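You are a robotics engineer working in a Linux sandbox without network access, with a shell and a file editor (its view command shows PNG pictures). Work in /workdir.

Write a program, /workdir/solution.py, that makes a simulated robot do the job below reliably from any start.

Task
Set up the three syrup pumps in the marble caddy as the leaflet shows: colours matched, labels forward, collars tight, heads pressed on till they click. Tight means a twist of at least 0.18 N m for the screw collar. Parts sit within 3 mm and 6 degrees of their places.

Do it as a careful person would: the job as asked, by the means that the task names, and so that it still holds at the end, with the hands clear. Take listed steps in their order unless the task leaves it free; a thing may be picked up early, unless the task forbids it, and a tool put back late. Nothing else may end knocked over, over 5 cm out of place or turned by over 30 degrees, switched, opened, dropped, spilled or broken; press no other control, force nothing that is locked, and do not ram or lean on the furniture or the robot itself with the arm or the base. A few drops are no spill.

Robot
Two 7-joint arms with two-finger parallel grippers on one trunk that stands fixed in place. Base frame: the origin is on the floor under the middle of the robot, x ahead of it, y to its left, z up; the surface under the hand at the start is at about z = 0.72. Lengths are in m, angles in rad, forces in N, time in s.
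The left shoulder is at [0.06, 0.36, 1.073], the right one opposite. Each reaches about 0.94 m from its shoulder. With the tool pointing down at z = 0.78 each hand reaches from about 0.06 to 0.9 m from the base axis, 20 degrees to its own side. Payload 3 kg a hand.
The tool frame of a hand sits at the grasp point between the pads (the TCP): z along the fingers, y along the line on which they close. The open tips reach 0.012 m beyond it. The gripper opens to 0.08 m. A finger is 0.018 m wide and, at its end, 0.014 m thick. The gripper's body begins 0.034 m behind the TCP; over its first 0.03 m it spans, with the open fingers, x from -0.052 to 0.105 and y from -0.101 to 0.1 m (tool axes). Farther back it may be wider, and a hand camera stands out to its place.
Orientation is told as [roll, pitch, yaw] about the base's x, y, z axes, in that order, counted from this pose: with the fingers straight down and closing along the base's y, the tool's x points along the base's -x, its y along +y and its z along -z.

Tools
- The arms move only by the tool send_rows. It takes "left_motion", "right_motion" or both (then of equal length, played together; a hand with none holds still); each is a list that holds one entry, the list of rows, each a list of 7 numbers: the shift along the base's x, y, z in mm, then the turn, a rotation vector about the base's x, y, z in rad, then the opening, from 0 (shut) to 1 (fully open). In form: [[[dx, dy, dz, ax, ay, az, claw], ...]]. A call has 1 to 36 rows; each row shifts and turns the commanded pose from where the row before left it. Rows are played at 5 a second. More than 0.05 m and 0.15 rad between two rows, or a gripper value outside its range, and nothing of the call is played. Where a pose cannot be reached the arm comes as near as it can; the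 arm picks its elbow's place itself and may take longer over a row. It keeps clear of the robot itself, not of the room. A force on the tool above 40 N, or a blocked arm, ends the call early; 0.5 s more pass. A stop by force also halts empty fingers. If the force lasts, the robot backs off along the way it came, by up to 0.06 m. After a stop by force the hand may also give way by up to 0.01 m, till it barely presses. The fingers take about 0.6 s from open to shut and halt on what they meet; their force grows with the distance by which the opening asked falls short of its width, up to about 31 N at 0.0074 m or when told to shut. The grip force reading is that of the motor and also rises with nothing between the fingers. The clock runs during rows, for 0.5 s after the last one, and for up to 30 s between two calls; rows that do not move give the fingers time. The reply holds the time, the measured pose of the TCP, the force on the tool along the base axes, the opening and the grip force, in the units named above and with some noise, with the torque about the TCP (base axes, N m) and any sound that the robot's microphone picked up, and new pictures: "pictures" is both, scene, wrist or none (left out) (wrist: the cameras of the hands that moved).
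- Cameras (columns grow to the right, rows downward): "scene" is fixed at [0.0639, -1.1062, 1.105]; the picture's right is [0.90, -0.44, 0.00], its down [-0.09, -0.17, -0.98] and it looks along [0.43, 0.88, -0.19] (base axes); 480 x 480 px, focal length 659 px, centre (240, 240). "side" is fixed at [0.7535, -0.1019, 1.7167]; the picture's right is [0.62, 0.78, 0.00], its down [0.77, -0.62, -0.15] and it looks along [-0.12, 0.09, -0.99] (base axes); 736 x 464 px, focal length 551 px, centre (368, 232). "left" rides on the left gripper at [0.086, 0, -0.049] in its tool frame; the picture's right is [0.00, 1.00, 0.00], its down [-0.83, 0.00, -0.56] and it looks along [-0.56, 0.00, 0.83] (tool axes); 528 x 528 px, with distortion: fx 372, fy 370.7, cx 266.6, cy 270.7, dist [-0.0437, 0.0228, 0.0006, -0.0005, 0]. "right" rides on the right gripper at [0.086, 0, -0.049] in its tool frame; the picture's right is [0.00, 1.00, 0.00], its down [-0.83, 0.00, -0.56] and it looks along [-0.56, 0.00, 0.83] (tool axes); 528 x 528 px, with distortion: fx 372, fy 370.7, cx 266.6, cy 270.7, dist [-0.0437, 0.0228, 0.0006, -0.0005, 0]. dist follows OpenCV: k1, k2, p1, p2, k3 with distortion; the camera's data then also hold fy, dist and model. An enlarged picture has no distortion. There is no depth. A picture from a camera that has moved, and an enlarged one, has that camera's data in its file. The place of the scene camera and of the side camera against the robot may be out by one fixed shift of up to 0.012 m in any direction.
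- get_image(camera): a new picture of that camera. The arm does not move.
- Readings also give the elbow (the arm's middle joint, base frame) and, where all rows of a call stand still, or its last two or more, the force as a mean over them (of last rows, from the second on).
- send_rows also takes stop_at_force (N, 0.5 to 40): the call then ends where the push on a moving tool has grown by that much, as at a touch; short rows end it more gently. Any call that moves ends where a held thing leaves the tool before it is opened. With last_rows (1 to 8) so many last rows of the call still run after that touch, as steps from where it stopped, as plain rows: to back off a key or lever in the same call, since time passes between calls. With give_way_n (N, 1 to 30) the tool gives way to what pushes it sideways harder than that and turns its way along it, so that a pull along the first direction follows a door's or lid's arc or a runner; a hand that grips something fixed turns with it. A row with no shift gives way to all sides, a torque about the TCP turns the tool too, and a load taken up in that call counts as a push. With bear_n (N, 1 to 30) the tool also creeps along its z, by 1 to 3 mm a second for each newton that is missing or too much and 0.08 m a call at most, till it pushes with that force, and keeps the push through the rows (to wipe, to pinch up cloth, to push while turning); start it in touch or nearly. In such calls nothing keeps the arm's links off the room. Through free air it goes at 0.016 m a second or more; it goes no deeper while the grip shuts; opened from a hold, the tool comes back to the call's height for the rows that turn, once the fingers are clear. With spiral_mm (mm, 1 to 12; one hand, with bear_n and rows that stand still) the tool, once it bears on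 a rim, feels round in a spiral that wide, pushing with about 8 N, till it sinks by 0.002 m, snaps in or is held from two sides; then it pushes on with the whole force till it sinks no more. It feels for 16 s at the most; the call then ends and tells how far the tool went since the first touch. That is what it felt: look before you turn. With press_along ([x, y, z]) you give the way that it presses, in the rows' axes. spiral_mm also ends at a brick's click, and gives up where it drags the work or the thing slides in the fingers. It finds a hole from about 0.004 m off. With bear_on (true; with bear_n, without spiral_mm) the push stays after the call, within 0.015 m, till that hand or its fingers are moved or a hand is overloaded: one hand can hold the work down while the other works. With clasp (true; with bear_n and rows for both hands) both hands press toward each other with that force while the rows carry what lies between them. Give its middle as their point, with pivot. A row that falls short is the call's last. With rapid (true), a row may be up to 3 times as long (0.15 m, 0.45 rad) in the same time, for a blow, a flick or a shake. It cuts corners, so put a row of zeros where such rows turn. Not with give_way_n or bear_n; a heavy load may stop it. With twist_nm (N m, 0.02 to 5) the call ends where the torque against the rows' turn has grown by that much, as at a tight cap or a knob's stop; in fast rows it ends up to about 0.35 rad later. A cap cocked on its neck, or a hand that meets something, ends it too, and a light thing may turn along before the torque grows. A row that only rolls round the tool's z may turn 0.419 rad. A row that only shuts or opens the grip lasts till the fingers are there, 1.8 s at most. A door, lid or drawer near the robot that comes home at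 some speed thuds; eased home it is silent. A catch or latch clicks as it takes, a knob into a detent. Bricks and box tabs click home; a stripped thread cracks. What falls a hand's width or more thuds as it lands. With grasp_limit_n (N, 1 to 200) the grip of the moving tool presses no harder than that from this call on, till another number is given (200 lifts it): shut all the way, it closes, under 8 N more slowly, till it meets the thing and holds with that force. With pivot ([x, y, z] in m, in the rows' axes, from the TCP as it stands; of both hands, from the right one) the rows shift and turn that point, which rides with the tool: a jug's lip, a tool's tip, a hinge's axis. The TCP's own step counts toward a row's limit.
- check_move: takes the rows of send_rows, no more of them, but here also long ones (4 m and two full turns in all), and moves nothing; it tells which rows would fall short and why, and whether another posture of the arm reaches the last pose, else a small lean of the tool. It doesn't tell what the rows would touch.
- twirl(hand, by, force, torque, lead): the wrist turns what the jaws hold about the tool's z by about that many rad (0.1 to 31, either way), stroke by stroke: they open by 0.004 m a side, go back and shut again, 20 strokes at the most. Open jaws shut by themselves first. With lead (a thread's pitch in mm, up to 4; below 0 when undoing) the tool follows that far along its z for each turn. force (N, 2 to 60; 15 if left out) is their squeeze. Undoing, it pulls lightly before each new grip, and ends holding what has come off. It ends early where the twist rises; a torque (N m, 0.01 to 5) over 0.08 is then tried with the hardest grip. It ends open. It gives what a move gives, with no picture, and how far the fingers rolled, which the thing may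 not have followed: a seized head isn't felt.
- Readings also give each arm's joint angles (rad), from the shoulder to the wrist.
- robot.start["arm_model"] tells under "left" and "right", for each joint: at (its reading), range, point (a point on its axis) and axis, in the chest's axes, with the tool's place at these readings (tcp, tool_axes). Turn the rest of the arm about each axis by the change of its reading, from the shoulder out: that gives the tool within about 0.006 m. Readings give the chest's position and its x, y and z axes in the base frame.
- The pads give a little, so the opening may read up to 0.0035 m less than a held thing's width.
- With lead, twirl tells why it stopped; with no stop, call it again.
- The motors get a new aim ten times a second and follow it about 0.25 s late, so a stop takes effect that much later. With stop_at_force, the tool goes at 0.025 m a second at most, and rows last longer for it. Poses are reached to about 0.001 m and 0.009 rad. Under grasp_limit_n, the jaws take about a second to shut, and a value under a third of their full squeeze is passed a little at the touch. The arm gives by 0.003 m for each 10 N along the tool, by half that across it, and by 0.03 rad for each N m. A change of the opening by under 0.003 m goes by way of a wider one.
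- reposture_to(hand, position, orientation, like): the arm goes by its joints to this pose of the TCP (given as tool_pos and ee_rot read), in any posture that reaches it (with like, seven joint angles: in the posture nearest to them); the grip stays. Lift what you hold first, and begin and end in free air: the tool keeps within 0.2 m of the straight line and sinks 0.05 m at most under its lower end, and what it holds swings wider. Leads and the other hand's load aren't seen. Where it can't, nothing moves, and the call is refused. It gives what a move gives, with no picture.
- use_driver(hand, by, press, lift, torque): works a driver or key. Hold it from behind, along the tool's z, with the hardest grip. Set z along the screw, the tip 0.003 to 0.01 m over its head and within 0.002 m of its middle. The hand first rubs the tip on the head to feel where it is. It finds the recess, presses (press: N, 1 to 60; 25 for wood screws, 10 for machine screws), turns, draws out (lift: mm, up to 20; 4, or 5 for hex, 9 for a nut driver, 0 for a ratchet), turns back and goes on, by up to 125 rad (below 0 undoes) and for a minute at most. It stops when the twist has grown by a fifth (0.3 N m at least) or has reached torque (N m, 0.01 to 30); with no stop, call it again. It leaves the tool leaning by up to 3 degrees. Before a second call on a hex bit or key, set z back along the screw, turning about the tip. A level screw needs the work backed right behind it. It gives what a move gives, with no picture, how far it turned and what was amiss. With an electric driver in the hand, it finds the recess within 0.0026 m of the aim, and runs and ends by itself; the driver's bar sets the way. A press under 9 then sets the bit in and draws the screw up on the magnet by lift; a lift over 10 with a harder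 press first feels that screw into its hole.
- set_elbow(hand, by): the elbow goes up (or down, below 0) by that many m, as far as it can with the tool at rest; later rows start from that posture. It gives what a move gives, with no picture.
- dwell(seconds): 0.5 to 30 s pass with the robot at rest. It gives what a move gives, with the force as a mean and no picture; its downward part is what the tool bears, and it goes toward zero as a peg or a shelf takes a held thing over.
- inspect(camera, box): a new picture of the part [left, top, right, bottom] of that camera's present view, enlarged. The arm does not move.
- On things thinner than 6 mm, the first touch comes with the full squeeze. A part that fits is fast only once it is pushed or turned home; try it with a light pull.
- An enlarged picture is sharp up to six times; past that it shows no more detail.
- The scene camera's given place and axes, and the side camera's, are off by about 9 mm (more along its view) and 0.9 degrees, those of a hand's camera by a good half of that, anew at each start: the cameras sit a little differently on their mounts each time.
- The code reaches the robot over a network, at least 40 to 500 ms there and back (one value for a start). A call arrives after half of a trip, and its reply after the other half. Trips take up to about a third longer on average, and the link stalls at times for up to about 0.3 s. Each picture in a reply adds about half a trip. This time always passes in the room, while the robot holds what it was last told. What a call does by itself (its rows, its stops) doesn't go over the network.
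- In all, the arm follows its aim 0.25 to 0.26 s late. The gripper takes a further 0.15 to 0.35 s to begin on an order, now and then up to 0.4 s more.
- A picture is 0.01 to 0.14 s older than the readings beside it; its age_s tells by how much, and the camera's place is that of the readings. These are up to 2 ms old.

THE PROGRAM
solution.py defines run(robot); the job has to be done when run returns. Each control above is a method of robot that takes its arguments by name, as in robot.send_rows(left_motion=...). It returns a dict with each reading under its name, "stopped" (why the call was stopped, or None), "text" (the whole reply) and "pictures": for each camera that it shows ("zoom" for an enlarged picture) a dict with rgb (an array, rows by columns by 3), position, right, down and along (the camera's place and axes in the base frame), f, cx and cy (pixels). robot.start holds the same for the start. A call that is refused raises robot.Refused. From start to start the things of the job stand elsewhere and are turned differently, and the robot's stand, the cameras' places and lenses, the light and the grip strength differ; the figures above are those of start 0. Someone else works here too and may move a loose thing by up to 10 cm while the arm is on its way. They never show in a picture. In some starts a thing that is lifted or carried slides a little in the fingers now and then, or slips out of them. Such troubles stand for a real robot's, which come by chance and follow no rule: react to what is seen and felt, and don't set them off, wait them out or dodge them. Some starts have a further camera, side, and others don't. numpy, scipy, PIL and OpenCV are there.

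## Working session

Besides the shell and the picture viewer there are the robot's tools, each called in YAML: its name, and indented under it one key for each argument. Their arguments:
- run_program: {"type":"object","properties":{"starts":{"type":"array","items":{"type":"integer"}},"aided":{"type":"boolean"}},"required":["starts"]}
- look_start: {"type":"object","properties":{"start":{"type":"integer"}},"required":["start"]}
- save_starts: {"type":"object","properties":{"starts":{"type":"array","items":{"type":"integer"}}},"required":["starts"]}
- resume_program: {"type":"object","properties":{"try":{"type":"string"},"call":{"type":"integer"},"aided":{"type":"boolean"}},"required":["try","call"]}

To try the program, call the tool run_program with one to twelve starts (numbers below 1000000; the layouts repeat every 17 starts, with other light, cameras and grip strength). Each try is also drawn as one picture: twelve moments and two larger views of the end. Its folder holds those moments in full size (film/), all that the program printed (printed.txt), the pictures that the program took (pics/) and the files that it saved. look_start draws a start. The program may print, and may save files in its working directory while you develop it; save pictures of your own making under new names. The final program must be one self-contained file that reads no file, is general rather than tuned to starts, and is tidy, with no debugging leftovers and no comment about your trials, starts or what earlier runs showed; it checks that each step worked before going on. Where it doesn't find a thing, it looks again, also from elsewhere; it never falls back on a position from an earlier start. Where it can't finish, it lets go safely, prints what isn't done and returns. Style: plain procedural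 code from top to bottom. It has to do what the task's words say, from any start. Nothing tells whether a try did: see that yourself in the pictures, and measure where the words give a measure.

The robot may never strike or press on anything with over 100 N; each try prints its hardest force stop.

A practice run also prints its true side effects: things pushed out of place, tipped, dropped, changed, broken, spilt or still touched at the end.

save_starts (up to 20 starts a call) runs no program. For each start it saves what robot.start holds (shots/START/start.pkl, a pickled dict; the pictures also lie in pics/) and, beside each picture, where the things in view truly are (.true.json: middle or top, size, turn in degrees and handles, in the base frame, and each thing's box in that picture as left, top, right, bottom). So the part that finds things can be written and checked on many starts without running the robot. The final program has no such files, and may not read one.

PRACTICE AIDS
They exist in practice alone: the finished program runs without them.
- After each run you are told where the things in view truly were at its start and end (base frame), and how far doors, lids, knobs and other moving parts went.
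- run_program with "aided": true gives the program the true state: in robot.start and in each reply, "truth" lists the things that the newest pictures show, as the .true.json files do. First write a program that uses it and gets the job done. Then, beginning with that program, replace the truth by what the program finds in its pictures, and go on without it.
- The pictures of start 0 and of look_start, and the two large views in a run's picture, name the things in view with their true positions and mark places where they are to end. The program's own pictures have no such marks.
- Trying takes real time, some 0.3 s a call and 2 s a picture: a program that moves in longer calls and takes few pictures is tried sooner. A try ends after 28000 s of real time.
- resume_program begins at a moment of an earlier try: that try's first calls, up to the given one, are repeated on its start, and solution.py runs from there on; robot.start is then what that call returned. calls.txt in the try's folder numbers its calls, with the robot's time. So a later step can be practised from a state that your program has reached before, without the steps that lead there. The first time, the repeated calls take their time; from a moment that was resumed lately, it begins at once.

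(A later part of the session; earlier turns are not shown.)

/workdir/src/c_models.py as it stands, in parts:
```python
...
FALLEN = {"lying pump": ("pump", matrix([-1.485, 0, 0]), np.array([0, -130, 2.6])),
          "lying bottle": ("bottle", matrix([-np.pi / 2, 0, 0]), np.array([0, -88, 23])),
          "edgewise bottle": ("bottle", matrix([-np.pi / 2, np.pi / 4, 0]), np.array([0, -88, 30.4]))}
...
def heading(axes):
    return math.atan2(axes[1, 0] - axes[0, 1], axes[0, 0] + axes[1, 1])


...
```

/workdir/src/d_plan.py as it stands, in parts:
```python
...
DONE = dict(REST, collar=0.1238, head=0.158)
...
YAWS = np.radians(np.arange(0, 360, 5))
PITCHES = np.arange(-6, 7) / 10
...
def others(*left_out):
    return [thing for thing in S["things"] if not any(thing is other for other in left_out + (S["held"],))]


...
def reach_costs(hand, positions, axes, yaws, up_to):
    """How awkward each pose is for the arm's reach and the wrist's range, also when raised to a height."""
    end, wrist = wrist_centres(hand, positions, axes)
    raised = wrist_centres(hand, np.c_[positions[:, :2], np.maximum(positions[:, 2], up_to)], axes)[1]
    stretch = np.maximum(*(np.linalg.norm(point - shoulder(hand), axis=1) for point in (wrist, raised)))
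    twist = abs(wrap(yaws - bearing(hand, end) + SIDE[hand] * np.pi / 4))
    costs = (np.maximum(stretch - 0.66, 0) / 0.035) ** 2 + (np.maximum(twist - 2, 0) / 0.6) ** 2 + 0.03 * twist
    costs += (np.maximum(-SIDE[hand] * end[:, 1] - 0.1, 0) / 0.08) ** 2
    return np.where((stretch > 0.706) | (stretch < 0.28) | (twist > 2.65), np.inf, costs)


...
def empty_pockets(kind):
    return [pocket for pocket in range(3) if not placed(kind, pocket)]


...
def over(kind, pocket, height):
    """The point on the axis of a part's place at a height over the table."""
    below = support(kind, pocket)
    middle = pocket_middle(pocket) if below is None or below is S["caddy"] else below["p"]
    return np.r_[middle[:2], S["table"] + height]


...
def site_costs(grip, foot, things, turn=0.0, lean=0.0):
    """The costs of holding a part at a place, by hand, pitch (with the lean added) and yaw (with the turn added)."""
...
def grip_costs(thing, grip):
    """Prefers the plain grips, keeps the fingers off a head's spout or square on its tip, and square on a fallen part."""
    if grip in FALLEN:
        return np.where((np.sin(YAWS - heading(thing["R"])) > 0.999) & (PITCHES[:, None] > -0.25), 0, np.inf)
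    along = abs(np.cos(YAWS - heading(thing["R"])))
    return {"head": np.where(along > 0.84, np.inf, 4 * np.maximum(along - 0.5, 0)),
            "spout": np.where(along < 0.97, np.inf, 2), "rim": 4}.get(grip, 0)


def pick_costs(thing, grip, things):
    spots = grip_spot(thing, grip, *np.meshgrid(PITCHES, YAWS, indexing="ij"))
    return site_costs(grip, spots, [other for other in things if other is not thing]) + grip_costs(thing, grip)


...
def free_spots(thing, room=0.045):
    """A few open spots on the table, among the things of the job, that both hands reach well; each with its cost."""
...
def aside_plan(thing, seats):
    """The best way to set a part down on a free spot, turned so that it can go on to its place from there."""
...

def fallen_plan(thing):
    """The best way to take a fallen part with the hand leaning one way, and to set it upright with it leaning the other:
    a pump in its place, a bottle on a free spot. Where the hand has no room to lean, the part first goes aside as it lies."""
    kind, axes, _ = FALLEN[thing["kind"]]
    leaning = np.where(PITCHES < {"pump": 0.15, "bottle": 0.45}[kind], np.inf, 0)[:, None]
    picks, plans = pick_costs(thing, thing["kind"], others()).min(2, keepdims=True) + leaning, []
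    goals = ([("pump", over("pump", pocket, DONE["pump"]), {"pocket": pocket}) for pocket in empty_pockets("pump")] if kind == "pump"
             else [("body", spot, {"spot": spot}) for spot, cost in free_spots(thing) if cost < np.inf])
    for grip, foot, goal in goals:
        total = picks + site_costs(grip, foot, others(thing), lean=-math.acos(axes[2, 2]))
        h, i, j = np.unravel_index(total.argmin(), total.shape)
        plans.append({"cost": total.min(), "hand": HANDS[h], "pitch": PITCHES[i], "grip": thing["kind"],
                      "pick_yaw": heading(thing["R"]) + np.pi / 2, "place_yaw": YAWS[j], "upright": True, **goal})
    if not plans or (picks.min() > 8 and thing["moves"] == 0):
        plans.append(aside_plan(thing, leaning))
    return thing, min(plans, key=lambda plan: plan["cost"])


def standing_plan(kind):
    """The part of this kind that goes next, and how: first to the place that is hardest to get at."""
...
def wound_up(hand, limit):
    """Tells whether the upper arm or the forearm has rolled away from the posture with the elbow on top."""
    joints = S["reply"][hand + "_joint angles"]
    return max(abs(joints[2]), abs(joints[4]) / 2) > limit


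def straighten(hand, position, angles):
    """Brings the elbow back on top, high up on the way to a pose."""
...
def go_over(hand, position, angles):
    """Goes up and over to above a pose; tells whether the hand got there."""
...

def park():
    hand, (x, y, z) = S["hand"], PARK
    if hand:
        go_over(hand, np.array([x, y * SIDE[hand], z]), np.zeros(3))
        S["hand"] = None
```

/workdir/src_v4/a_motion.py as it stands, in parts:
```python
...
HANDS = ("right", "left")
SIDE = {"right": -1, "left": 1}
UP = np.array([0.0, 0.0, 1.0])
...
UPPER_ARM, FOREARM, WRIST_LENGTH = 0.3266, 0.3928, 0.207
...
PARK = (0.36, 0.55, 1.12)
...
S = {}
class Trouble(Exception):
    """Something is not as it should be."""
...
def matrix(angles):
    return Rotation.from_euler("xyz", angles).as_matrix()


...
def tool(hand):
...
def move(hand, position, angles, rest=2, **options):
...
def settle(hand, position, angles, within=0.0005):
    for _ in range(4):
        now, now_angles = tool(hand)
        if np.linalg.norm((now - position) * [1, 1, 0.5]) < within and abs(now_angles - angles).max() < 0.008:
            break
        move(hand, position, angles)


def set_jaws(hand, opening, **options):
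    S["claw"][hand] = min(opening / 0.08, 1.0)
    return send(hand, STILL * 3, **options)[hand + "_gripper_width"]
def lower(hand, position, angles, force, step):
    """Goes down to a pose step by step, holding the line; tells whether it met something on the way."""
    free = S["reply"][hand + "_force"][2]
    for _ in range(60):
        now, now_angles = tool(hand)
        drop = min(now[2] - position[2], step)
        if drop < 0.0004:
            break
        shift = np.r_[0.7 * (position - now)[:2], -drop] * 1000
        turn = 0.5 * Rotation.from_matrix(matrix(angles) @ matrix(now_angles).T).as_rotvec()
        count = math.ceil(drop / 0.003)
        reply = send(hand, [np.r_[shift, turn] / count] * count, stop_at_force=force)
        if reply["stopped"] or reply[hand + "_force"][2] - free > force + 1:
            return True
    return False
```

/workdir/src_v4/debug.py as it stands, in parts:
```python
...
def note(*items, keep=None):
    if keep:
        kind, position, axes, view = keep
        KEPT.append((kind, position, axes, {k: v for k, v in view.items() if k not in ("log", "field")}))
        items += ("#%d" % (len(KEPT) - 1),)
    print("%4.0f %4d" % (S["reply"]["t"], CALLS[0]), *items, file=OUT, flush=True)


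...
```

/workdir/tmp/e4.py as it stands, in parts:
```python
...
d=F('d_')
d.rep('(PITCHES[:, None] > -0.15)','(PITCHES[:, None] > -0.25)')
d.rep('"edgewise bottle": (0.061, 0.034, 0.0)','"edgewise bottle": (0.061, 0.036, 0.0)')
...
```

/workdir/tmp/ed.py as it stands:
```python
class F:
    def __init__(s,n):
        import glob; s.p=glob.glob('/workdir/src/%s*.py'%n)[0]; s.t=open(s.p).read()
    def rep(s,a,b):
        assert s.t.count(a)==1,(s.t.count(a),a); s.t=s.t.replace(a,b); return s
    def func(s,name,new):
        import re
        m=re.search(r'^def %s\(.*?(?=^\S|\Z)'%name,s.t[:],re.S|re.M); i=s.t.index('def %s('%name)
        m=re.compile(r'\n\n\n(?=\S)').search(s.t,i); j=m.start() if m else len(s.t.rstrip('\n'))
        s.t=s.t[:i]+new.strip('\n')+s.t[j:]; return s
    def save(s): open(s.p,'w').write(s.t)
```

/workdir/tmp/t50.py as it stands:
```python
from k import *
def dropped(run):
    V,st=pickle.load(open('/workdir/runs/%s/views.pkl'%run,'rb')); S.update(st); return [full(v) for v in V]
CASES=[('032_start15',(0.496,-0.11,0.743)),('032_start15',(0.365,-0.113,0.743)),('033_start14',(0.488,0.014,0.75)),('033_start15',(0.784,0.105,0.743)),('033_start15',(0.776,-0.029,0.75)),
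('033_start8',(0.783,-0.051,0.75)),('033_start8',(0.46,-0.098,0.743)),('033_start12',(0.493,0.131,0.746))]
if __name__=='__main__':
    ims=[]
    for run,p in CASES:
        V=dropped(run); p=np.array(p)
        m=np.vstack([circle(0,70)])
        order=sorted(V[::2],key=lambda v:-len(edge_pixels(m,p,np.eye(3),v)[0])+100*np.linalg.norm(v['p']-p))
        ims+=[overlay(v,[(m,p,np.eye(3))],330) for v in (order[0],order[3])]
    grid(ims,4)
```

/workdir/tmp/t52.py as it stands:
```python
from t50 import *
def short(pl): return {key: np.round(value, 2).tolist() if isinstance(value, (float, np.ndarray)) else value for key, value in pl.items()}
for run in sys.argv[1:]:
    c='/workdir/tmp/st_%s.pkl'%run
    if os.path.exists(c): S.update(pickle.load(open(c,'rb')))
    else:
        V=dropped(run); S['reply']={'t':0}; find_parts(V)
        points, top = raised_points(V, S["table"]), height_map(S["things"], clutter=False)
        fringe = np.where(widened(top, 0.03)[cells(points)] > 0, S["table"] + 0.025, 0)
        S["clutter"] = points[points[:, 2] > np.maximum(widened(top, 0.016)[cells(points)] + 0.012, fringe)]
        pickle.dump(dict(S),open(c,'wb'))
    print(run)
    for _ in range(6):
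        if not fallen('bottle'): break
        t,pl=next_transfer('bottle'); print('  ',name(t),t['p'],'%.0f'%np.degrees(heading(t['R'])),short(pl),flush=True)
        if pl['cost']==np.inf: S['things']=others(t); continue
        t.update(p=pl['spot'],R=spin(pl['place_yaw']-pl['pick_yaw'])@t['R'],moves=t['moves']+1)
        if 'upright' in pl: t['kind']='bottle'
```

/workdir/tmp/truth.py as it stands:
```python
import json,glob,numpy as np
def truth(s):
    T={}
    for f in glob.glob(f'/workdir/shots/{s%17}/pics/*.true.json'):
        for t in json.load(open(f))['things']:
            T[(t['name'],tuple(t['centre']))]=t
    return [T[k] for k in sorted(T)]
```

```bash
cd /workdir; for s in 0 8; do echo "== $s"; grep -vE "^   (a|the) |find|shades|label|shown|insert|left [-0-9]" runs/034_start$s/out.txt | cut -c1-250 | awk '/DROP/{p=1} p' | head -60; done
```

```text
== 0
 230   67 DROP the vanilla bottle [ 0.43  -0.009  0.719] [0.    0.552 0.567]
 230   67 TROUBLE dropped
 232   68   scene 0.0696 (array([ 0.428, -0.009,  0.855]), array([0.005, 0.55 , 0.569])) #2
 243   72   travel right [0.503 0.113 0.881] [0.    0.    3.054] miss [ 0.208 -0.582  0.657] [ 0.005 -0.005  0.004] [0.346, 0.606, 0.524, 1.808, -0.393, 0.84, -1.995]
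 340  105   travel left [0.441 0.295 1.08 ] [0.  0.4 0.1] miss [-0.298  0.325 -0.3  ] [-0.002  0.     0.003] [-0.417, -0.284, 0.499, 2.274, 0.192, 1.522, 0.094]
 398  124 stock table 0.7192 [0, 1, 2] 
 398  124 transfer a lying bottle [ 0.495 -0.024  0.719] {'cost': 7.97, 'hand': 'right', 'pitch': 0.6, 'grip': 'lying bottle', 'pick_yaw': 0.12, 'place_yaw': 1.31, 'upright': True, 'spot': [0.42, -0.03, 0.72]}
 448  128   travel right [ 0.495 -0.024  0.831] [0.    0.6   0.123] miss [-0.068  0.199  1.457] [-0.004  0.004  0.004] [-0.108, 0.86, 0.805, 1.733, -0.298, 1.33, 0.688]
 448  128   confirm a lying bottle 0.18 0.18 [ 0.499 -0.03   0.719] shift [ 3.554 -5.87   0.   ] -0.0 #3
 448  128 TROUBLE a lying bottle isn't where it was
 449  129   scene 0.062 (array([ 0.495, -0.024,  0.833]), array([-0.004,  0.604,  0.127])) #4
 530  154   travel left [0.414 0.246 1.08 ] [0.  0.4 0.3] miss [ 0.467  0.53  -0.1  ] [-0.002 -0.004 -0.002] [-1.061, -0.757, 1.049, 2.306, 0.644, 1.731, -0.038]
 589  173 stock table 0.7192 [0, 1, 2] 
 589  173 transfer a lying bottle [ 0.459 -0.049  0.719] {'cost': 10.48, 'hand': 'right', 'pitch': 0.6, 'grip': 'lying bottle', 'pick_yaw': 0.13, 'place_yaw': 1.05, 'upright': True, 'spot': [0.46, -0.03, 0.72]}
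 636  177   straighten [0.347, 0.19, 0.291, 1.724, 0.089, 1.497, 0.489] None
 642  179   travel right [ 0.459 -0.049  0.831] [0.    0.6   0.128] miss [ 0.745  2.41  -1.243] [-0.002  0.     0.001] [0.337, 0.565, 0.26, 1.93, 0.126, 1.208, 0.389]
 642  179   confirm a lying bottle 0.92 0.92 [ 0.46  -0.048  0.719] shift [0.607 0.56  0.   ] -0.4 #5
 646  180   confirm a lying bottle 0.93 0.80 [ 0.459 -0.048  0.719] shift [-0.15   0.008  0.   ] -0.0 #6
 658  188   down [-0.111 -0.358 -0.443] [-0.3, -0.4, 0.9]
 660  189   shut 0.0459 31.0
 674  193   travel right [ 0.458 -0.032  0.827] [ 0.    -0.971  1.047] miss [-0.071 -1.601  0.217] [-0.01   0.001  0.011] [1.346, 0.419, -0.675, 2.485, 2.543, 0.794, -2.667]
 675  194   hold 0.5 0.46 0.46 0.0459 #7
 680  197   set down [-0.024  1.665  1.514]
 686  199   confirm a bottle 0.63 0.63 [ 0.46  -0.026  0.719] shift [0.02  1.307 0.   ] 0.0 #8
 767  224   straighten [0.056, 0.14, 0.007, 1.782, -0.005, 1.419, -0.033] None
 772  226   travel left [0.469 0.335 1.08 ] [ 0.   0.4 -0.1] miss [ 1.198 -0.175  0.2  ] [-0.004  0.003  0.001] [0.056, -0.166, 0.01, 2.187, -0.009, 1.524, -0.031]
 867  247   travel left [0.668 0.211 0.939] [ 0.    -0.1   -1.571] miss [ 0.826 -1.197  0.057] [ 0.004  0.004 -0.003] [0.031, 0.38, 0.204, 1.925, 0.024, 0.819, -1.37]
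 867  247 stock table 0.7192 [0, 1, 2] 
 867  247 transfer the vanilla bottle [ 0.46  -0.028  0.719] {'cost': 0.02, 'hand': 'right', 'pitch': 0.0, 'grip': 'bottle', 'pick_yaw': 1.75, 'place_yaw': None, 'pocket': 2}
 885  251   travel right [ 0.46  -0.028  0.922] [0.    0.    1.745] miss [-0.125  0.878  0.457] [0.    0.007 0.002] [0.44, 0.145, 0.257, 2.314, -0.066, 0.693, -1.004]
 885  251   confirm the vanilla bottle 1.04 1.04 [ 0.459 -0.027  0.719] shift [-0.645  0.411  0.   ] -0.2 #9
 890  252   confirm the vanilla bottle 1.13 1.02 [ 0.459 -0.027  0.719] shift [0.154 0.026 0.   ] -0.6 #10
 897  257   down [ 0.266 -0.359 -0.143] [-0.3, -0.3, -0.4]
 899  258   shut 0.0247 31.3
 908  262   travel right [ 0.655 -0.14   0.911] [0.    0.005 0.714] miss [-0.754  0.699  0.   ] [-0.003  0.002  0.003] [0.337, 0.447, 0.023, 1.88, -0.021, 0.822, -0.349]
 908  262   hold -0.5 0.84 0.84 0.0247 #11
 908  262   confirm a caddy 1.23 1.23 [ 0.655 -0.055  0.719] shift [-0.157 -0.13   0.   ] 0.1 #12
 911  263   hold -1.0 0.88 0.88 0.0247 #13
 911  263   confirm a caddy 1.32 1.20 [ 0.655 -0.055  0.719] shift [ 0.001 -0.054  0.   ] -0.2 #14
 934  279   confirm the vanilla bottle 1.17 1.17 [ 0.655 -0.14   0.729] shift [0.835 0.467 0.   ] 0.0 #15
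 934  279   placed [-0.15   0.221] -0.2
 934  279 transfer the caramel bottle [0.754 0.022 0.719] {'cost': 0.54, 'hand': 'left', 'pitch': -0.1, 'grip': 'bottle', 'pick_yaw': 5.85, 'place_yaw': None, 'pocket': 1}
 953  283   travel left [0.754 0.022 0.922] [ 0.    -0.1   -0.436] miss [ 0.42   0.549 -0.343] [ 0.005  0.    -0.004] [0.232, 0.845, 0.325, 1.244, -0.295, 0.997, 0.152]
 953  283   confirm the caramel bottle 1.04 1.04 [0.754 0.022 0.719] shift [ 0.148 -0.161  0.   ] -0.9 #16
 957  284   confirm the caramel bottle 1.08 0.96 [0.754 0.022 0.719] shift [ 0.342 -0.172  0.   ] -0.2 #17
 965  289   down [0.13  0.181 0.657] [-0.4, -0.1, -0.2]
 967  290   shut 0.0249 31.2
 978  294   travel left [0.43  0.071 0.854] [ 0.     0.451 -1.624] miss [-0.9   -2.468 -0.943] [ 0.002  0.003 -0.001] [0.197, 0.358, 0.576, 2.253, -0.637, 1.012, -0.389]
 982  296 DROP the caramel bottle [0.43  0.071 0.719] [ 0.     0.451 -1.624]
 982  296 TROUBLE dropped
 984  297   scene 0.0694 (array([0.429, 0.069, 0.853]), array([ 0.004,  0.449, -1.625])) #18
 994  301   travel left [0.754 0.022 0.881] [ 0.    -0.1   -0.436] miss [ 0.33  -0.019 -2.143] [-0.002 -0.003  0.004] [0.216, 0.909, 0.344, 1.255, -0.335, 0.929, 0.18]
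1019  312   travel right [ 0.46  -0.305  1.08 ] [0.  0.4 0. ] miss [ 0.3  0.6 -0.5] [-0.002  0.003  0.   ] [0.103, -0.187, 0.012, 2.213, 0.045, 1.517, 0.103]
1094  336   travel left [0.46  0.275 1.08 ] [ 0.   0.4 -0. ] miss [-0.2  0.2  0.4] [0.    0.007 0.005] [-0.166, -0.183, 0.321, 2.197, 0.113, 1.524, 0.115]
1153  355   stack the vanilla bottle 1.16
1153  355 stock table 0.7192 [0, 1, 2] 
1153  355 transfer a collar [0.522 0.016 0.719] {'cost': 1.59, 'hand': 'right', 'pitch': 0.3, 'grip': 'collar', 'pick_yaw': 0.0, 'place_yaw': 0.0, 'spot': [0.41, -0.19, 0.72]}
1205  360   travel right [0.522 0.016 0.822] [0.  0.3 0. ] miss [-0.851 -0.98  -0.443] [ 0.    -0.003 -0.   ] [0.007, 0.764, 0.698, 1.827, -0.356, 0.974, 0.855]
1205  360   confirm a collar 1.41 1.41 [0.522 0.017 0.719] shift [0.035 0.342 0.   ] 0.0 #19
1209  361   confirm a collar 1.41 1.22 [0.522 0.017 0.719] shift [0.144 0.194 0.   ] 0.0 #20
== 8
 228   73 DROP the vanilla bottle [ 0.395 -0.202  0.72 ] [ 0.    -0.552 -0.183]
 228   73 TROUBLE dropped
 229   74   scene 0.0694 (array([ 0.394, -0.203,  0.855]), array([ 0.003, -0.555, -0.183])) #2
 246   79   travel left [0.408 0.122 0.882] [ 0.     0.    -3.316] miss [-0.335  0.519  0.786] [ 0.    -0.002 -0.005] [0.279, -0.009, 0.321, 2.66, 0.007, 0.492, -2.726]
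 271   91   travel right [ 0.439 -0.325  1.08 ] [ 0.   0.4 -0.1] miss [-0.402 -0.175  0.   ] [-0.003 -0.001  0.   ] [-0.538, -0.314, 0.552, 2.288, 0.182, 1.531, 0.012]
 338  115   travel left [0.441 0.295 1.08 ] [0.  0.4 0.1] miss [ 0.702  0.825 -0.7  ] [0.    0.005 0.001] [-0.731, -0.347, 0.778, 2.262, 0.269, 1.55, 0.005]
 390  134 stock table 0.7195 [0, 1, 2] 
 390  134 transfer a lying bottle [ 0.343 -0.257  0.72 ] {'cost': 13.63, 'hand': 'left', 'pitch': 0.5, 'grip': 'lying bottle', 'pick_yaw': 3.61, 'place_yaw': 5.67, 'upright': True, 'spot': [0.39, 0.12, 0.72]}
 422  136   straighten [-0.838, 0.6, 1.175, 1.695, -0.909, 0.895, -2.37] None
 429  138   travel left [ 0.343 -0.257  0.832] [ 0.     0.5   -2.674] miss [ 3.007  4.736 77.186] [-0.002  0.002 -0.   ] [0.562, 0.873, 0.93, 1.562, -1.182, 1.408, -0.859]
 429  138   confirm a lying bottle 0.87 0.87 [ 0.343 -0.257  0.72 ] shift [ 0.12 -0.25  0.  ] 0.1 #3
 430  139   confirm a lying bottle 0.94 0.86 [ 0.343 -0.257  0.72 ] shift [0.067 0.035 0.   ] 0.0 #4
 492  203   down [  2.919   4.951 160.986] [0.4, -0.3, 0.0]
 494  204   shut 0.0 24.6
 496  205 TROUBLE the fingers didn't close on a lying bottle
 496  206   scene 0.0618 (array([ 0.346, -0.252,  0.907]), array([-0.002,  0.502, -2.674])) #5
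 504  210     reply: stopped in row 10 (left hand): the force on the tool passed its limit at 60 N (the readings are from after the stop) (hand on the other arm); the commanded pose is now the measured one None
 504  210 TROUBLE stopped in row 10 (left hand): the force on the tool passed its limit at 60 N (the readings are from after the stop) (hand on the other arm); the commanded pose is now the measured one
 505  211   scene 0.0797 (array([ 0.39 , -0.381,  1.094]), array([-0.023,  0.251, -0.229])) #6
 576  237   straighten [0.052, 0.14, 0.012, 1.784, -0.009, 1.417, -0.03] None
 580  239   travel left [0.469 0.335 1.08 ] [ 0.   0.4 -0.1] miss [ 0.098  0.025 -0.3  ] [-0.004  0.002 -0.008] [0.052, -0.171, 0.014, 2.194, -0.01, 1.518, -0.038]
 632  258 stock table 0.7195 [0, 1, 2] 
 632  258 transfer a lying bottle [ 0.343 -0.258  0.72 ] {'cost': 13.15, 'hand': 'left', 'pitch': 0.5, 'grip': 'lying bottle', 'pick_yaw': 3.6, 'place_yaw': 4.97, 'upright': True, 'spot': [0.39, -0.21, 0.72]}
 673  260   travel left [ 0.343 -0.258  0.832] [ 0.     0.5   -2.685] miss [ 0.399 -0.471  0.286] [0.    0.004 0.004] [0.927, 0.813, 0.405, 1.56, -0.92, 1.108, -0.899]
 673  260   confirm a lying bottle 0.87 0.87 [ 0.343 -0.258  0.72 ] shift [ 0.347 -0.239  0.   ] 0.7 #7
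 677  261   confirm a lying bottle 0.92 0.82 [ 0.343 -0.258  0.72 ] shift [0.058 0.033 0.   ] -0.0 #8
 684  267   down [-0.106  0.036  0.186] [-0.1, -0.4, 0.0]
 686  268   shut 0.046 31.7
 700  272   travel left [ 0.394 -0.208  0.828] [ 0.    -1.07  -1.309] miss [ 1.135 -0.008 -0.931] [-0.002  0.002  0.005] [1.206, 0.613, -0.194, 2.007, 2.637, 0.609, -2.742]
 701  273   hold -0.5 0.43 0.43 0.046 #9
 705  276   set down [-0.421 -1.132  0.702]
 710  278   confirm a bottle 0.54 0.54 [ 0.397 -0.215  0.72 ] shift [ 3.018 -1.087  0.   ] 3.0 #10
 727  282   straighten [0.065, 0.138, 0.07, 1.785, 0.016, 1.414, 0.129] None
 731  284   travel right [ 0.46  -0.305  1.08 ] [0.  0.4 0. ] miss [0.1 0.7 0.6] [0. 0. 0.] [0.052, -0.19, 0.059, 2.213, 0.052, 1.517, 0.094]
 798  308   travel left [0.46  0.275 1.08 ] [ 0.   0.4 -0. ] miss [0.6 0.4 0.7] [ 0.    -0.004  0.001] [-0.087, -0.185, 0.248, 2.201, 0.101, 1.513, 0.124]
 886  329   travel left [0.462 0.013 0.94 ] [ 0.    -0.1   -2.705] miss [ 0.268 -0.076  0.386] [-0.004  0.002  0.001] [-0.169, 0.234, 0.871, 2.232, -0.126, 0.806, -1.922]
 892  331   straighten [0.099, -0.012, 0.677, 2.018, 0.031, 1.087, -0.459] None
 896  333   travel left [0.367 0.052 0.94 ] [ 0.    -0.1   -1.222] miss [ 0.138 -0.647  0.386] [ 0.002 -0.001  0.004] [0.168, -0.183, 0.637, 2.649, 0.281, 0.564, -0.648]
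 903  335   travel left [ 0.327 -0.043  0.94 ] [ 0.    -0.1    0.262] miss [-0.392 -0.078 -0.114] [-0.002  0.004 -0.004] [0.005, 0.002, 0.997, 2.456, -0.15, 0.66, 1.379]
 918  339   travel right [ 0.412 -0.284  0.94 ] [ 0.    -0.1    1.833] miss [-0.131  0.538 -0.114] [ 0.007  0.    -0.004] [0.065, -0.34, 0.133, 2.81, 0.225, 0.695, -1.815]
 918  339 stock table 0.7195 [0, 1, 2] 
 918  339 transfer the caramel bottle [ 0.395 -0.015  0.72 ] {'cost': -0.39, 'hand': 'right', 'pitch': 0.0, 'grip': 'bottle', 'pick_yaw': 1.66, 'place_yaw': None, 'pocket': 1}
 926  341   travel right [ 0.395 -0.015  0.923] [0.    0.    1.658] miss [-0.312 -0.127 -0.114] [-0.002 -0.003  0.002] [0.255, 0.045, 0.543, 2.456, -0.037, 0.646, -0.833]
 926  341   confirm the caramel bottle 1.06 1.06 [ 0.394 -0.016  0.72 ] shift [-0.659 -0.512  0.   ] -2.2 #11
 930  342   confirm the caramel bottle 1.16 1.04 [ 0.394 -0.015  0.72 ] shift [0.091 0.262 0.   ] 0.4 #12
 935  346   down [0.256 0.323 0.486] [0.0, -0.2, 0.3]
 936  347   shut 0.0243 32.5
 944  351   travel right [ 0.63  -0.034  0.912] [ 0.    -0.002  1.238] miss [ 0.83  -0.058 -0.1  ] [0.002 0.    0.   ] [0.19, 0.539, 0.37, 1.775, -0.243, 0.873, -0.567]
 944  351   hold 0.0 0.90 0.90 0.0243 #13
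 944  351   confirm a caddy 1.28 1.28 [ 0.63  -0.034  0.72 ] shift [-0.202 -0.184  0.   ] -0.1 #14
 947  352   hold 0.0 0.91 0.91 0.0243 #15
 947  352   confirm a caddy 1.42 1.27 [ 0.63  -0.034  0.72 ] shift [0.014 0.188 0.   ] -0.0 #16
 970  372   confirm the caramel bottle 0.96 0.96 [ 0.63  -0.034  0.73 ] shift [-0.186 -0.239  0.   ] 0.0 #17
 970  372   placed [ 0.27  -0.168] 0.4
 970  372 transfer the vanilla bottle [ 0.394 -0.213  0.72 ] {'cost': -0.34, 'hand': 'right', 'pitch': 0.0, 'grip': 'bottle', 'pick_yaw': 1.22, 'place_yaw': None, 'pocket': 2}
 978  375   travel right [ 0.394 -0.213  0.923] [0.    0.    1.222] miss [ 0.647 -0.488 -0.014] [0.009 0.003 0.003] [0.08, -0.295, 0.365, 2.813, 0.185, 0.621, -0.944]
 978  375   confirm the vanilla bottle 1.00 1.00 [ 0.394 -0.213  0.72 ] shift [-0.117 -0.216  0.   ] -0.0 #18
 982  376   confirm the vanilla bottle 1.07 1.02 [ 0.393 -0.213  0.72 ] shift [-0.301  0.368  0.   ] -0.0 #19
 988  381   down [ 0.065  0.06  -0.314] [-0.9, 0.1, 1.0]
 990  382   shut 0.0246 31.6
```

```bash
cd /workdir/tmp && cat > t54.py <<'EOF'
from lib import *
import re
rows=[]
for f in sorted(glob.glob('/workdir/runs/0[123]*/out.txt')):
    for l in open(f):
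        m=re.search(r'travel (\w+) \[(.*?)\] \[(.*?)\] miss \[(.*?)\]',l)
        if m:
            h=m[1]; p,a,ms=(np.array(m[i].split(),float) for i in (2,3,4))
            end=p+matrix(a)@UP*WRIST_LENGTH
            rows.append((-SIDE[h]*end[1],end[0],-SIDE[h]*p[1],p[0],np.linalg.norm(ms),f.split('/')[3],l.split()[1]))
rows.sort(reverse=True)
print(len(rows))
for r in rows[:40]: print('endy %.3f endx %.3f  y %.3f x %.3f miss %.1f %s %s'%r)
print('misses')
for r in sorted(rows,key=lambda r:-r[4])[:25]: print('endy %.3f endx %.3f  y %.3f x %.3f miss %.1f %s %s'%r)
EOF
python t54.py; cd ..; grep -vE "^   (a|the) |shades|label|shown|insert|left [-0-9]" runs/034_start12/out.txt | cut -c1-250 | grep -E "find head|transfer|TROUBLE|scene|hold"; grep -B8 "a bottle isn't" runs/034_start0/out.txt | cut -c1-220
```

```text
1221
endy 0.332 endx 0.229  y 0.298 x 0.280 miss 1.3 029_start15 416
endy 0.311 endx 0.296  y 0.276 x 0.317 miss 1.6 029_start15 314
endy 0.302 endx 0.254  y 0.258 x 0.343 miss 0.7 034_start8 260
endy 0.302 endx 0.254  y 0.257 x 0.343 miss 77.4 034_start8 138
endy 0.291 endx 0.426  y 0.291 x 0.426 miss 0.7 027_start0 218
endy 0.280 endx 0.520  y 0.280 x 0.520 miss 0.7 027_start5 217
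endy 0.272 endx 0.445  y 0.272 x 0.445 miss 0.7 027_start8 208
endy 0.268 endx 0.389  y 0.329 x 0.389 miss 1.2 031_start14 180
endy 0.247 endx 0.331  y 0.247 x 0.331 miss 1.0 027_start15 90
endy 0.232 endx 0.375  y 0.233 x 0.375 miss 0.5 029_start15 241
endy 0.223 endx 0.465  y 0.223 x 0.465 miss 0.5 027_start15 155
endy 0.215 endx 0.550  y 0.250 x 0.600 miss 0.7 030_start71 385
endy 0.212 endx 0.395  y 0.212 x 0.395 miss 1.2 029_start8 253
endy 0.196 endx 0.574  y 0.251 x 0.600 miss 0.4 026_start54 390
endy 0.189 endx 0.410  y 0.189 x 0.410 miss 2.0 029_start0 203
endy 0.187 endx 0.184  y 0.187 x 0.301 miss 2.0 029_start0 254
endy 0.182 endx 0.288  y 0.202 x 0.395 miss 1.3 034_start8 71
endy 0.174 endx 0.409  y 0.123 x 0.376 miss 1.2 027_start15 171
endy 0.168 endx 0.480  y 0.186 x 0.491 miss 1.3 032_start15 80
endy 0.152 endx 0.503  y 0.153 x 0.504 miss 1.8 032_start8 69
endy 0.151 endx 0.320  y 0.109 x 0.410 miss 1.0 030_start69 125
endy 0.151 endx 0.410  y 0.192 x 0.410 miss 1.1 026_start53 70
endy 0.146 endx 0.323  y 0.038 x 0.367 miss 0.9 034_start8 453
endy 0.142 endx 0.491  y 0.035 x 0.445 miss 0.5 029_start0 297
endy 0.138 endx 0.608  y 0.156 x 0.598 miss 0.7 030_start71 138
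endy 0.138 endx 0.608  y 0.156 x 0.598 miss 0.7 026_start54 148
endy 0.138 endx 0.528  y 0.138 x 0.528 miss 2.1 026_start78 400
endy 0.135 endx 0.491  y 0.063 x 0.410 miss 1.4 034_start12 62
endy 0.133 endx 0.565  y 0.140 x 0.605 miss 1.5 026_start54 949
endy 0.130 endx 0.489  y 0.151 x 0.489 miss 0.9 030_start63 73
endy 0.129 endx 0.488  y 0.150 x 0.488 miss 0.7 031_start12 128
endy 0.129 endx 0.479  y 0.130 x 0.480 miss 0.8 027_start5 184
endy 0.126 endx 0.643  y 0.141 x 0.655 miss 1.3 026_start51 273
endy 0.125 endx 0.622  y 0.125 x 0.622 miss 1.0 026_start78 105
endy 0.122 endx 0.409  y 0.122 x 0.409 miss 0.4 029_start8 121
endy 0.120 endx 0.482  y 0.179 x 0.472 miss 1.0 031_start15 101
endy 0.119 endx 0.625  y 0.119 x 0.625 miss 1.1 034_start8 534
endy 0.119 endx 0.483  y 0.179 x 0.472 miss 1.1 031_start15 91
endy 0.117 endx 0.541  y 0.117 x 0.541 miss 0.8 031_start8 145
endy 0.117 endx 0.466  y 0.116 x 0.466 miss 0.5 032_start8 105
misses
endy 0.302 endx 0.254  y 0.257 x 0.343 miss 77.4 034_start8 138
endy -0.259 endx 0.631  y -0.259 x 0.631 miss 3.7 027_start8 109
endy -0.138 endx 0.670  y -0.138 x 0.670 miss 3.2 033_start0 107
endy -0.199 endx 0.348  y -0.194 x 0.410 miss 3.1 030_start58 81
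endy -0.319 endx 0.588  y -0.319 x 0.588 miss 3.1 027_start0 156
endy -0.034 endx 0.575  y -0.049 x 0.459 miss 2.8 034_start0 179
endy 0.019 endx 0.425  y -0.071 x 0.430 miss 2.8 034_start0 294
endy -0.072 endx 0.411  y -0.071 x 0.410 miss 2.7 030_start71 61
endy -0.259 endx 0.701  y -0.259 x 0.701 miss 2.7 027_start5 53
endy -0.242 endx 0.794  y -0.240 x 0.816 miss 2.7 031_start14 166
endy -0.189 endx 0.471  y -0.189 x 0.410 miss 2.7 034_start0 370
endy 0.051 endx 0.398  y 0.034 x 0.410 miss 2.6 030_start58 61
endy -0.147 endx 0.774  y -0.147 x 0.774 miss 2.6 027_start0 98
endy -0.228 endx 0.763  y -0.212 x 0.776 miss 2.6 030_start63 709
endy -0.332 endx 0.604  y -0.332 x 0.604 miss 2.6 026_start78 661
endy 0.065 endx 0.661  y 0.065 x 0.661 miss 2.6 030_start60 710
endy -0.306 endx 0.618  y -0.205 x 0.560 miss 2.6 030_start60 104
endy -0.031 endx 0.660  y -0.027 x 0.680 miss 2.5 030_start71 266
endy 0.056 endx 0.519  y 0.056 x 0.519 miss 2.5 026_start78 176
endy -0.236 endx 0.804  y -0.249 x 0.820 miss 2.5 026_start78 694
endy -0.357 endx 0.826  y -0.352 x 0.846 miss 2.5 030_start60 633
endy -0.224 endx 0.647  y -0.205 x 0.638 miss 2.5 026_start55 585
endy 0.031 endx 0.684  y 0.065 x 0.660 miss 2.5 030_start60 129
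endy 0.109 endx 0.467  y 0.109 x 0.467 miss 2.4 026_start51 155
endy -0.275 endx 0.447  y -0.275 x 0.447 miss 2.3 027_start0 141
 151   48   find head [1.057 1.032 1.007 0.697 0.637 0.526]
 188   50 transfer the vanilla bottle [0.488 0.15  0.72 ] {'cost': -0.35, 'hand': 'left', 'pitch': 0.0, 'grip': 'bottle', 'pick_yaw': 3.49, 'place_yaw': None, 'pocket': 2}
 228   64 TROUBLE dropped
 229   65   scene 0.0695 (array([ 0.411, -0.062,  0.855]), array([ 0.005,  0.55 , -0.716])) #2
 404  122   find head [1.049 1.042 0.707 0.62  0.554 0.553]
 404  122 transfer a lying bottle [ 0.434 -0.116  0.72 ] {'cost': 10.49, 'hand': 'right', 'pitch': 0.6, 'grip': 'lying bottle', 'pick_yaw': -0.8, 'place_yaw': 1.13, 'upright': True, 'spot': [0.41, -0.09, 0.72]}
 500  145   hold 0.5 0.47 0.47 0.046 #5
 655  193   find head [1.066 1.059 0.536]
 655  193 TROUBLE a head is not to be seen
 686  194   scene 0.0796 (array([0.745, 0.235, 1.069]), array([ 0.002,  0.449, -2.793])) #7
 846  244   find head [1.076 1.059 0.711 0.617 0.523 0.489 0.48 ]
 846  244 transfer the vanilla bottle [ 0.41  -0.094  0.72 ] {'cost': -0.31, 'hand': 'left', 'pitch': 0.0, 'grip': 'bottle', 'pick_yaw': 0.17, 'place_yaw': None, 'pocket': 2}
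 918  260   hold -0.5 0.83 0.83 0.0247 #10
 921  261   hold -0.5 0.86 0.86 0.0247 #12
 952  281 transfer the chocolate bottle [0.766 0.105 0.72 ] {'cost': -0.14, 'hand': 'left', 'pitch': -0.1, 'grip': 'bottle', 'pick_yaw': 5.15, 'place_yaw': None, 'pocket': 0}
 981  294 TROUBLE stopped in row 1 (left hand): the held thing left the tool; the commanded pose is now the measured one
 982  295   scene 0.0 (array([0.767, 0.106, 1.005]), array([-0.005, -0.098, -1.135])) #17
1145  347   find head [1.035 1.008 0.689 0.617 0.568 0.536]
1145  347 TROUBLE a head is not to be seen
1177  348   scene 0.0795 (array([0.791, 0.266, 1.071]), array([-0.002,  0.449, -3.103])) #18
1332  396   find head [1.064 1.019 0.701 0.64  0.559 0.547 0.496]
1332  396 transfer a lying bottle [0.823 0.011 0.72 ] {'cost': inf, 'hand': 'right', 'pitch': -0.6, 'grip': 'lying bottle', 'pick_yaw': -1.29, 'place_yaw': 0.0, 'upright': True, 'spot': [0.41, -0.16, 0.72]}
1332  396 TROUBLE there is no room to take a lying bottle
1363  397   scene 0.0795 (array([0.772, 0.286, 1.068]), array([-0.005,  0.45 , -3.   ])) #19
1527  448   find head [1.087 1.042 0.523]
1527  448 TROUBLE a head is not to be seen
1558  449   scene 0.0795 (array([0.744, 0.235, 1.07 ]), array([ 0.   ,  0.445, -2.803])) #20
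1712  497   find head [1.064 1.011 0.715 0.618 0.5   0.488 0.477]
1712  497 transfer a lying bottle [0.823 0.011 0.72 ] {'cost': inf, 'hand': 'right', 'pitch': -0.6, 'grip': 'lying bottle', 'pick_yaw': -1.29, 'place_yaw': 0.0, 'upright': True, 'spot': [0.41, -0.16, 0.72]}
1712  497 TROUBLE there is no room to take a lying bottle
1744  498   scene 0.0795 (array([0.8  , 0.325, 1.071]), array([-0.004,  0.455, -3.201])) #21
1900  547   find head [1.05  1.035 0.629 0.615 0.574 0.519]
1900  547 TROUBLE a head is not to be seen
1932  548   scene 0.0795 (array([0.79 , 0.266, 1.07 ]), array([ 0.   ,  0.449, -3.101])) #22
1273  383   confirm a lying bottle 0.85 0.85 [0.475 0.02  0.719] shift [ 0.081 -1.041  0.   ] 0.3 #23
1276  384   confirm a lying bottle 0.88 0.77 [0.475 0.02  0.719] shift [-0.109  0.067  0.   ] -0.1 #24
1287  391   down [ 0.04  -0.5   -0.543] [0.3, -0.8, 0.1]
1289  392   shut 0.0459 31.4
1301  396   travel left [0.499 0.024 0.828] [ 0.    -0.971 -1.222] miss [-0.118 -0.117 -0.03 ] [-0.003 -0.001  0.002] [-0.721, 1.4, 1.281, 2.457, 0.546, -0.531, -2.004]
1302  397   hold 0.5 0.45 0.45 0.0459 #25
1307  400   set down [-0.324 -1.305  1.474]
1313  402   confirm a bottle 0.38 0.38 [0.501 0.015 0.719] shift [ 1.756 -4.369  0.   ] -6.4 #26
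1313  402 TROUBLE a bottle isn't where it was
```

```bash
cd /workdir && sed -n '134,141p;203,213p' runs/034_start8/calls.txt | cut -c1-260; ls runs/034_start8/film
```

```text
134 390.0 s send_rows
135 421.6 s send_rows
136 428.4 s send_rows
137 429.2 s send_rows
138 430.3 s send_rows
139 431.6 s send_rows
140 432.9 s send_rows
141 433.7 s send_rows
203 493.7 s send_rows
204 495.5 s send_rows
205 496.5 s send_rows
206 498.2 s send_rows
207 500.3 s send_rows
208 501.3 s send_rows
209 503.9 s send_rows
210 504.9 s send_rows
211 506.2 s send_rows
212 508.4 s send_rows
213 510.2 s send_rows
00_0s.png
01_37s.png
02_77s.png
03_117s.png
04_217s.png
05_317s.png
06_468s.png
07_670s.png
08_932s.png
09_1091s.png
10_1308s.png
11_1519s.png
```

```bash
cd /workdir && python -c "
import cv2,numpy as np
a=[cv2.imread('runs/034_start8/film/'+f) for f in ('06_468s.png','07_670s.png')]
print(a[0].shape); cv2.imwrite('tmp/a.png',np.hstack(a))"
```

```text
(400, 640, 3)
```

View /workdir/tmp/a.png

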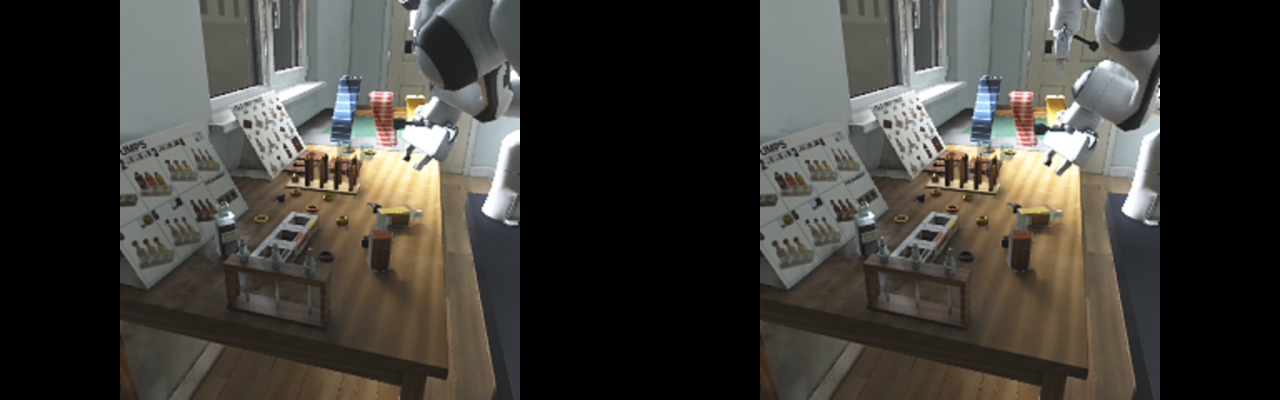

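```bash
cd /workdir && cat > tmp/e5.py <<'EOF'
from ed import F
d=F('d_')
d.rep('(PITCHES[:, None] > -0.25)','(PITCHES[:, None] > -0.15)')
d.rep('''    costs += (np.maximum(-SIDE[hand] * end[:, 1] - 0.1, 0) / 0.08) ** 2
    return np.where((stretch > 0.706) | (stretch < 0.28) | (twist > 2.65), np.inf, costs)''','''    crossed = -SIDE[hand] * end[:, 1]
    costs += (np.maximum(crossed - 0.1, 0) / 0.08) ** 2
    return np.where((stretch > 0.706) | (stretch < 0.28) | (twist > 2.65) | (crossed > 0.25), np.inf, costs)''')
d.func('fallen_plan','''
def fallen_plan(thing):
    """The best way to take a fallen part with the hand leaning one way, and to set it upright with it leaning the other:
    a pump in its place, a bottle on a free spot. Where the hand has no room to lean, the part first goes aside as it lies."""
    kind, axes, _ = FALLEN[thing["kind"]]
    if kind == "pump":
        goals = [({"pocket": pocket}, over(kind, pocket, DONE[kind]), 0) for pocket in empty_pockets(kind)]
    else:
        goals = [({"spot": spot}, spot, cost) for spot, cost in free_spots(thing)]
    grip, least_pitch = ("pump", 0.15) if kind == "pump" else ("body", 0.45)
    seats = np.array([site_costs(grip, foot, others(thing), lean=-math.acos(axes[2, 2])) + cost for _, foot, cost in goals])
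    seats[:, :, PITCHES < least_pitch] = np.inf
    total = seats + pick_costs(thing, thing["kind"], others()).min(2, keepdims=True)
    g, h, i, j = np.unravel_index(total.argmin(), total.shape)
    plan = {"cost": total.min(), "hand": HANDS[h], "pitch": PITCHES[i], "grip": thing["kind"], "upright": True,
            "pick_yaw": heading(thing["R"]) + np.pi / 2, "place_yaw": YAWS[j], **goals[g][0]}
    aside = aside_plan(thing, seats.min((0, 3))[..., None])
    return thing, aside if thing["moves"] < 2 and aside["cost"] + 5 < plan["cost"] else plan
''')
d.func('travel','''
def fly(hand, position, angles):
    """Goes over to above a pose, setting the arm's posture right where that is needed; tells whether the hand got there."""
    if not S["held"] and wound_up(hand, 0.7):
        straighten(hand, position, angles)
    if go_over(hand, position, angles) and (S["held"] or not wound_up(hand, 1.2)):
        return True
    note("  over", tool(hand), S["reply"][hand + "_joint angles"])
    straighten(hand, position, angles)
    return go_over(hand, position, angles)


def travel(hand, position, angles, **options):
    """Goes up, over and, feeling its way, down to a pose; the other hand makes way first."""
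    if S["hand"] not in (hand, None):
        park()
    S["hand"] = hand
    position, angles = np.array(position, float), np.array(angles, float)
    reply = fly(hand, position, angles) and move(hand, position, angles, stop_at_force=5, **options)
    note("  travel", hand, position, angles, "miss", (tool(hand)[0] - position) * 1000, tool(hand)[1] - angles, S["reply"][hand + "_joint angles"])
    if not reply or np.linalg.norm(tool(hand)[0] - position) > 0.01:
        raise Trouble("the %s hand can't reach its place" % hand)
    return reply
''')
d.func('park','''
def park():
    hand, (x, y, z) = S["hand"], PARK
    if hand:
        position = np.array([x, y * SIDE[hand], z])
        if not (go_over(hand, position, np.zeros(3)) or fly(hand, position, np.zeros(3)) or tool(hand)[0][1] * SIDE[hand] > y - 0.1):
            raise Trouble("the %s hand can't make way" % hand)
        S["hand"] = None
''')
d.save()
a=F('a_')
a.rep('''            break
        move(hand, position, angles)
''','''            break
        move(hand, position, angles)
    if np.linalg.norm(tool(hand)[0] - position) > 0.005:
        raise Trouble("the %s hand doesn't get to its place" % hand)
''')
a.rep('''    for _ in range(60):
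        now, now_angles = tool(hand)
        drop = min(now[2] - position[2], step)
        if drop < 0.0004:
            break
''','''    for _ in range(60):
        now, now_angles = tool(hand)
        drop = min(now[2] - position[2], step)
        if drop < 0.0004:
            break
''')
a.save()
EOF
cd tmp && python e5.py; export OMP_NUM_THREADS=1 OPENBLAS_NUM_THREADS=1; python t52.py 032_start15 033_start14 033_start12 > o1.txt 2>&1 & python t52.py 033_start15 033_start8  > o2.txt 2>&1; wait; cat o1.txt o2.txt | grep -v find; grep -h "lifted" ../runs/0[23]*/out.txt | awk '{print}' | sort -k7 | tail -5; grep -h " down " ../runs/0[23]*/out.txt | grep -v set | sed 's/.*down \[\(.*\)\] \[.*/\1/' | awk '{d=sqrt($1*$1+$2*$2+$3*$3); print d}' | sort -n | tail -5
```

```text
032_start15
   a lying bottle [ 0.52 -0.1   0.72] -79 {'cost': 12.0, 'hand': 'right', 'pitch': 0.5, 'grip': 'lying bottle', 'upright': True, 'pick_yaw': 0.2, 'place_yaw': 1.05, 'spot': [0.38, 0.22, 0.72]}
   a lying bottle [ 0.35 -0.13  0.72] 149 {'cost': 9.2, 'hand': 'left', 'pitch': 0.5, 'grip': 'lying bottle', 'upright': True, 'pick_yaw': 4.18, 'place_yaw': 4.63, 'spot': [0.38, -0.22, 0.72]}
033_start14
   a edgewise bottle [0.46 0.01 0.72] 100 {'cost': 7.21, 'hand': 'left', 'pitch': 0.6, 'grip': 'edgewise bottle', 'upright': True, 'pick_yaw': 3.31, 'place_yaw': 4.89, 'spot': [0.39, -0.08, 0.72]}
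033_start12
   a lying bottle [0.47 0.13 0.72] 84 {'cost': 12.33, 'hand': 'left', 'pitch': 0.6, 'grip': 'lying bottle', 'upright': True, 'pick_yaw': 3.03, 'place_yaw': 4.8, 'spot': [0.41, -0.06, 0.72]}
033_start15
   a lying bottle [0.81 0.11 0.72] -83 {'cost': inf, 'hand': 'right', 'pitch': -0.6, 'grip': 'lying bottle', 'upright': True, 'pick_yaw': 0.13, 'place_yaw': 0.0, 'spot': [0.38, 0.08, 0.72]}
   a edgewise bottle [ 0.8  -0.03  0.72] -84 {'cost': inf, 'hand': 'right', 'pitch': -0.6, 'grip': 'edgewise bottle', 'upright': True, 'pick_yaw': 0.1, 'place_yaw': 0.0, 'spot': [0.38, 0.08, 0.72]}
033_start8
   a lying bottle [ 0.44 -0.1   0.72] 93 {'cost': 7.14, 'hand': 'left', 'pitch': 0.6, 'grip': 'lying bottle', 'upright': True, 'pick_yaw': 3.2, 'place_yaw': 4.71, 'spot': [0.4, -0.18, 0.72]}
   a edgewise bottle [ 0.81 -0.05  0.72] -93 {'cost': inf, 'hand': 'right', 'pitch': -0.6, 'grip': 'edgewise bottle', 'upright': True, 'pick_yaw': -0.06, 'place_yaw': 0.0, 'spot': [0.4, -0.02, 0.72]}
1175  605   lifted [ 0.  -0.3  2.7] [0.3, -0.7, -0.1]
1177  585   lifted [-0.4  0.2  2.2] [-0.6, 1.0, -0.3]
 847  444   lifted [-0.1  0.5  2.6] [0.6, 0.2, 0.3]
1259  615   lifted [0.1 0.2 1.9] [1.0, -0.3, -0.8]
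2065.44
2135.19
2191.41
2315.92
2567.29
```

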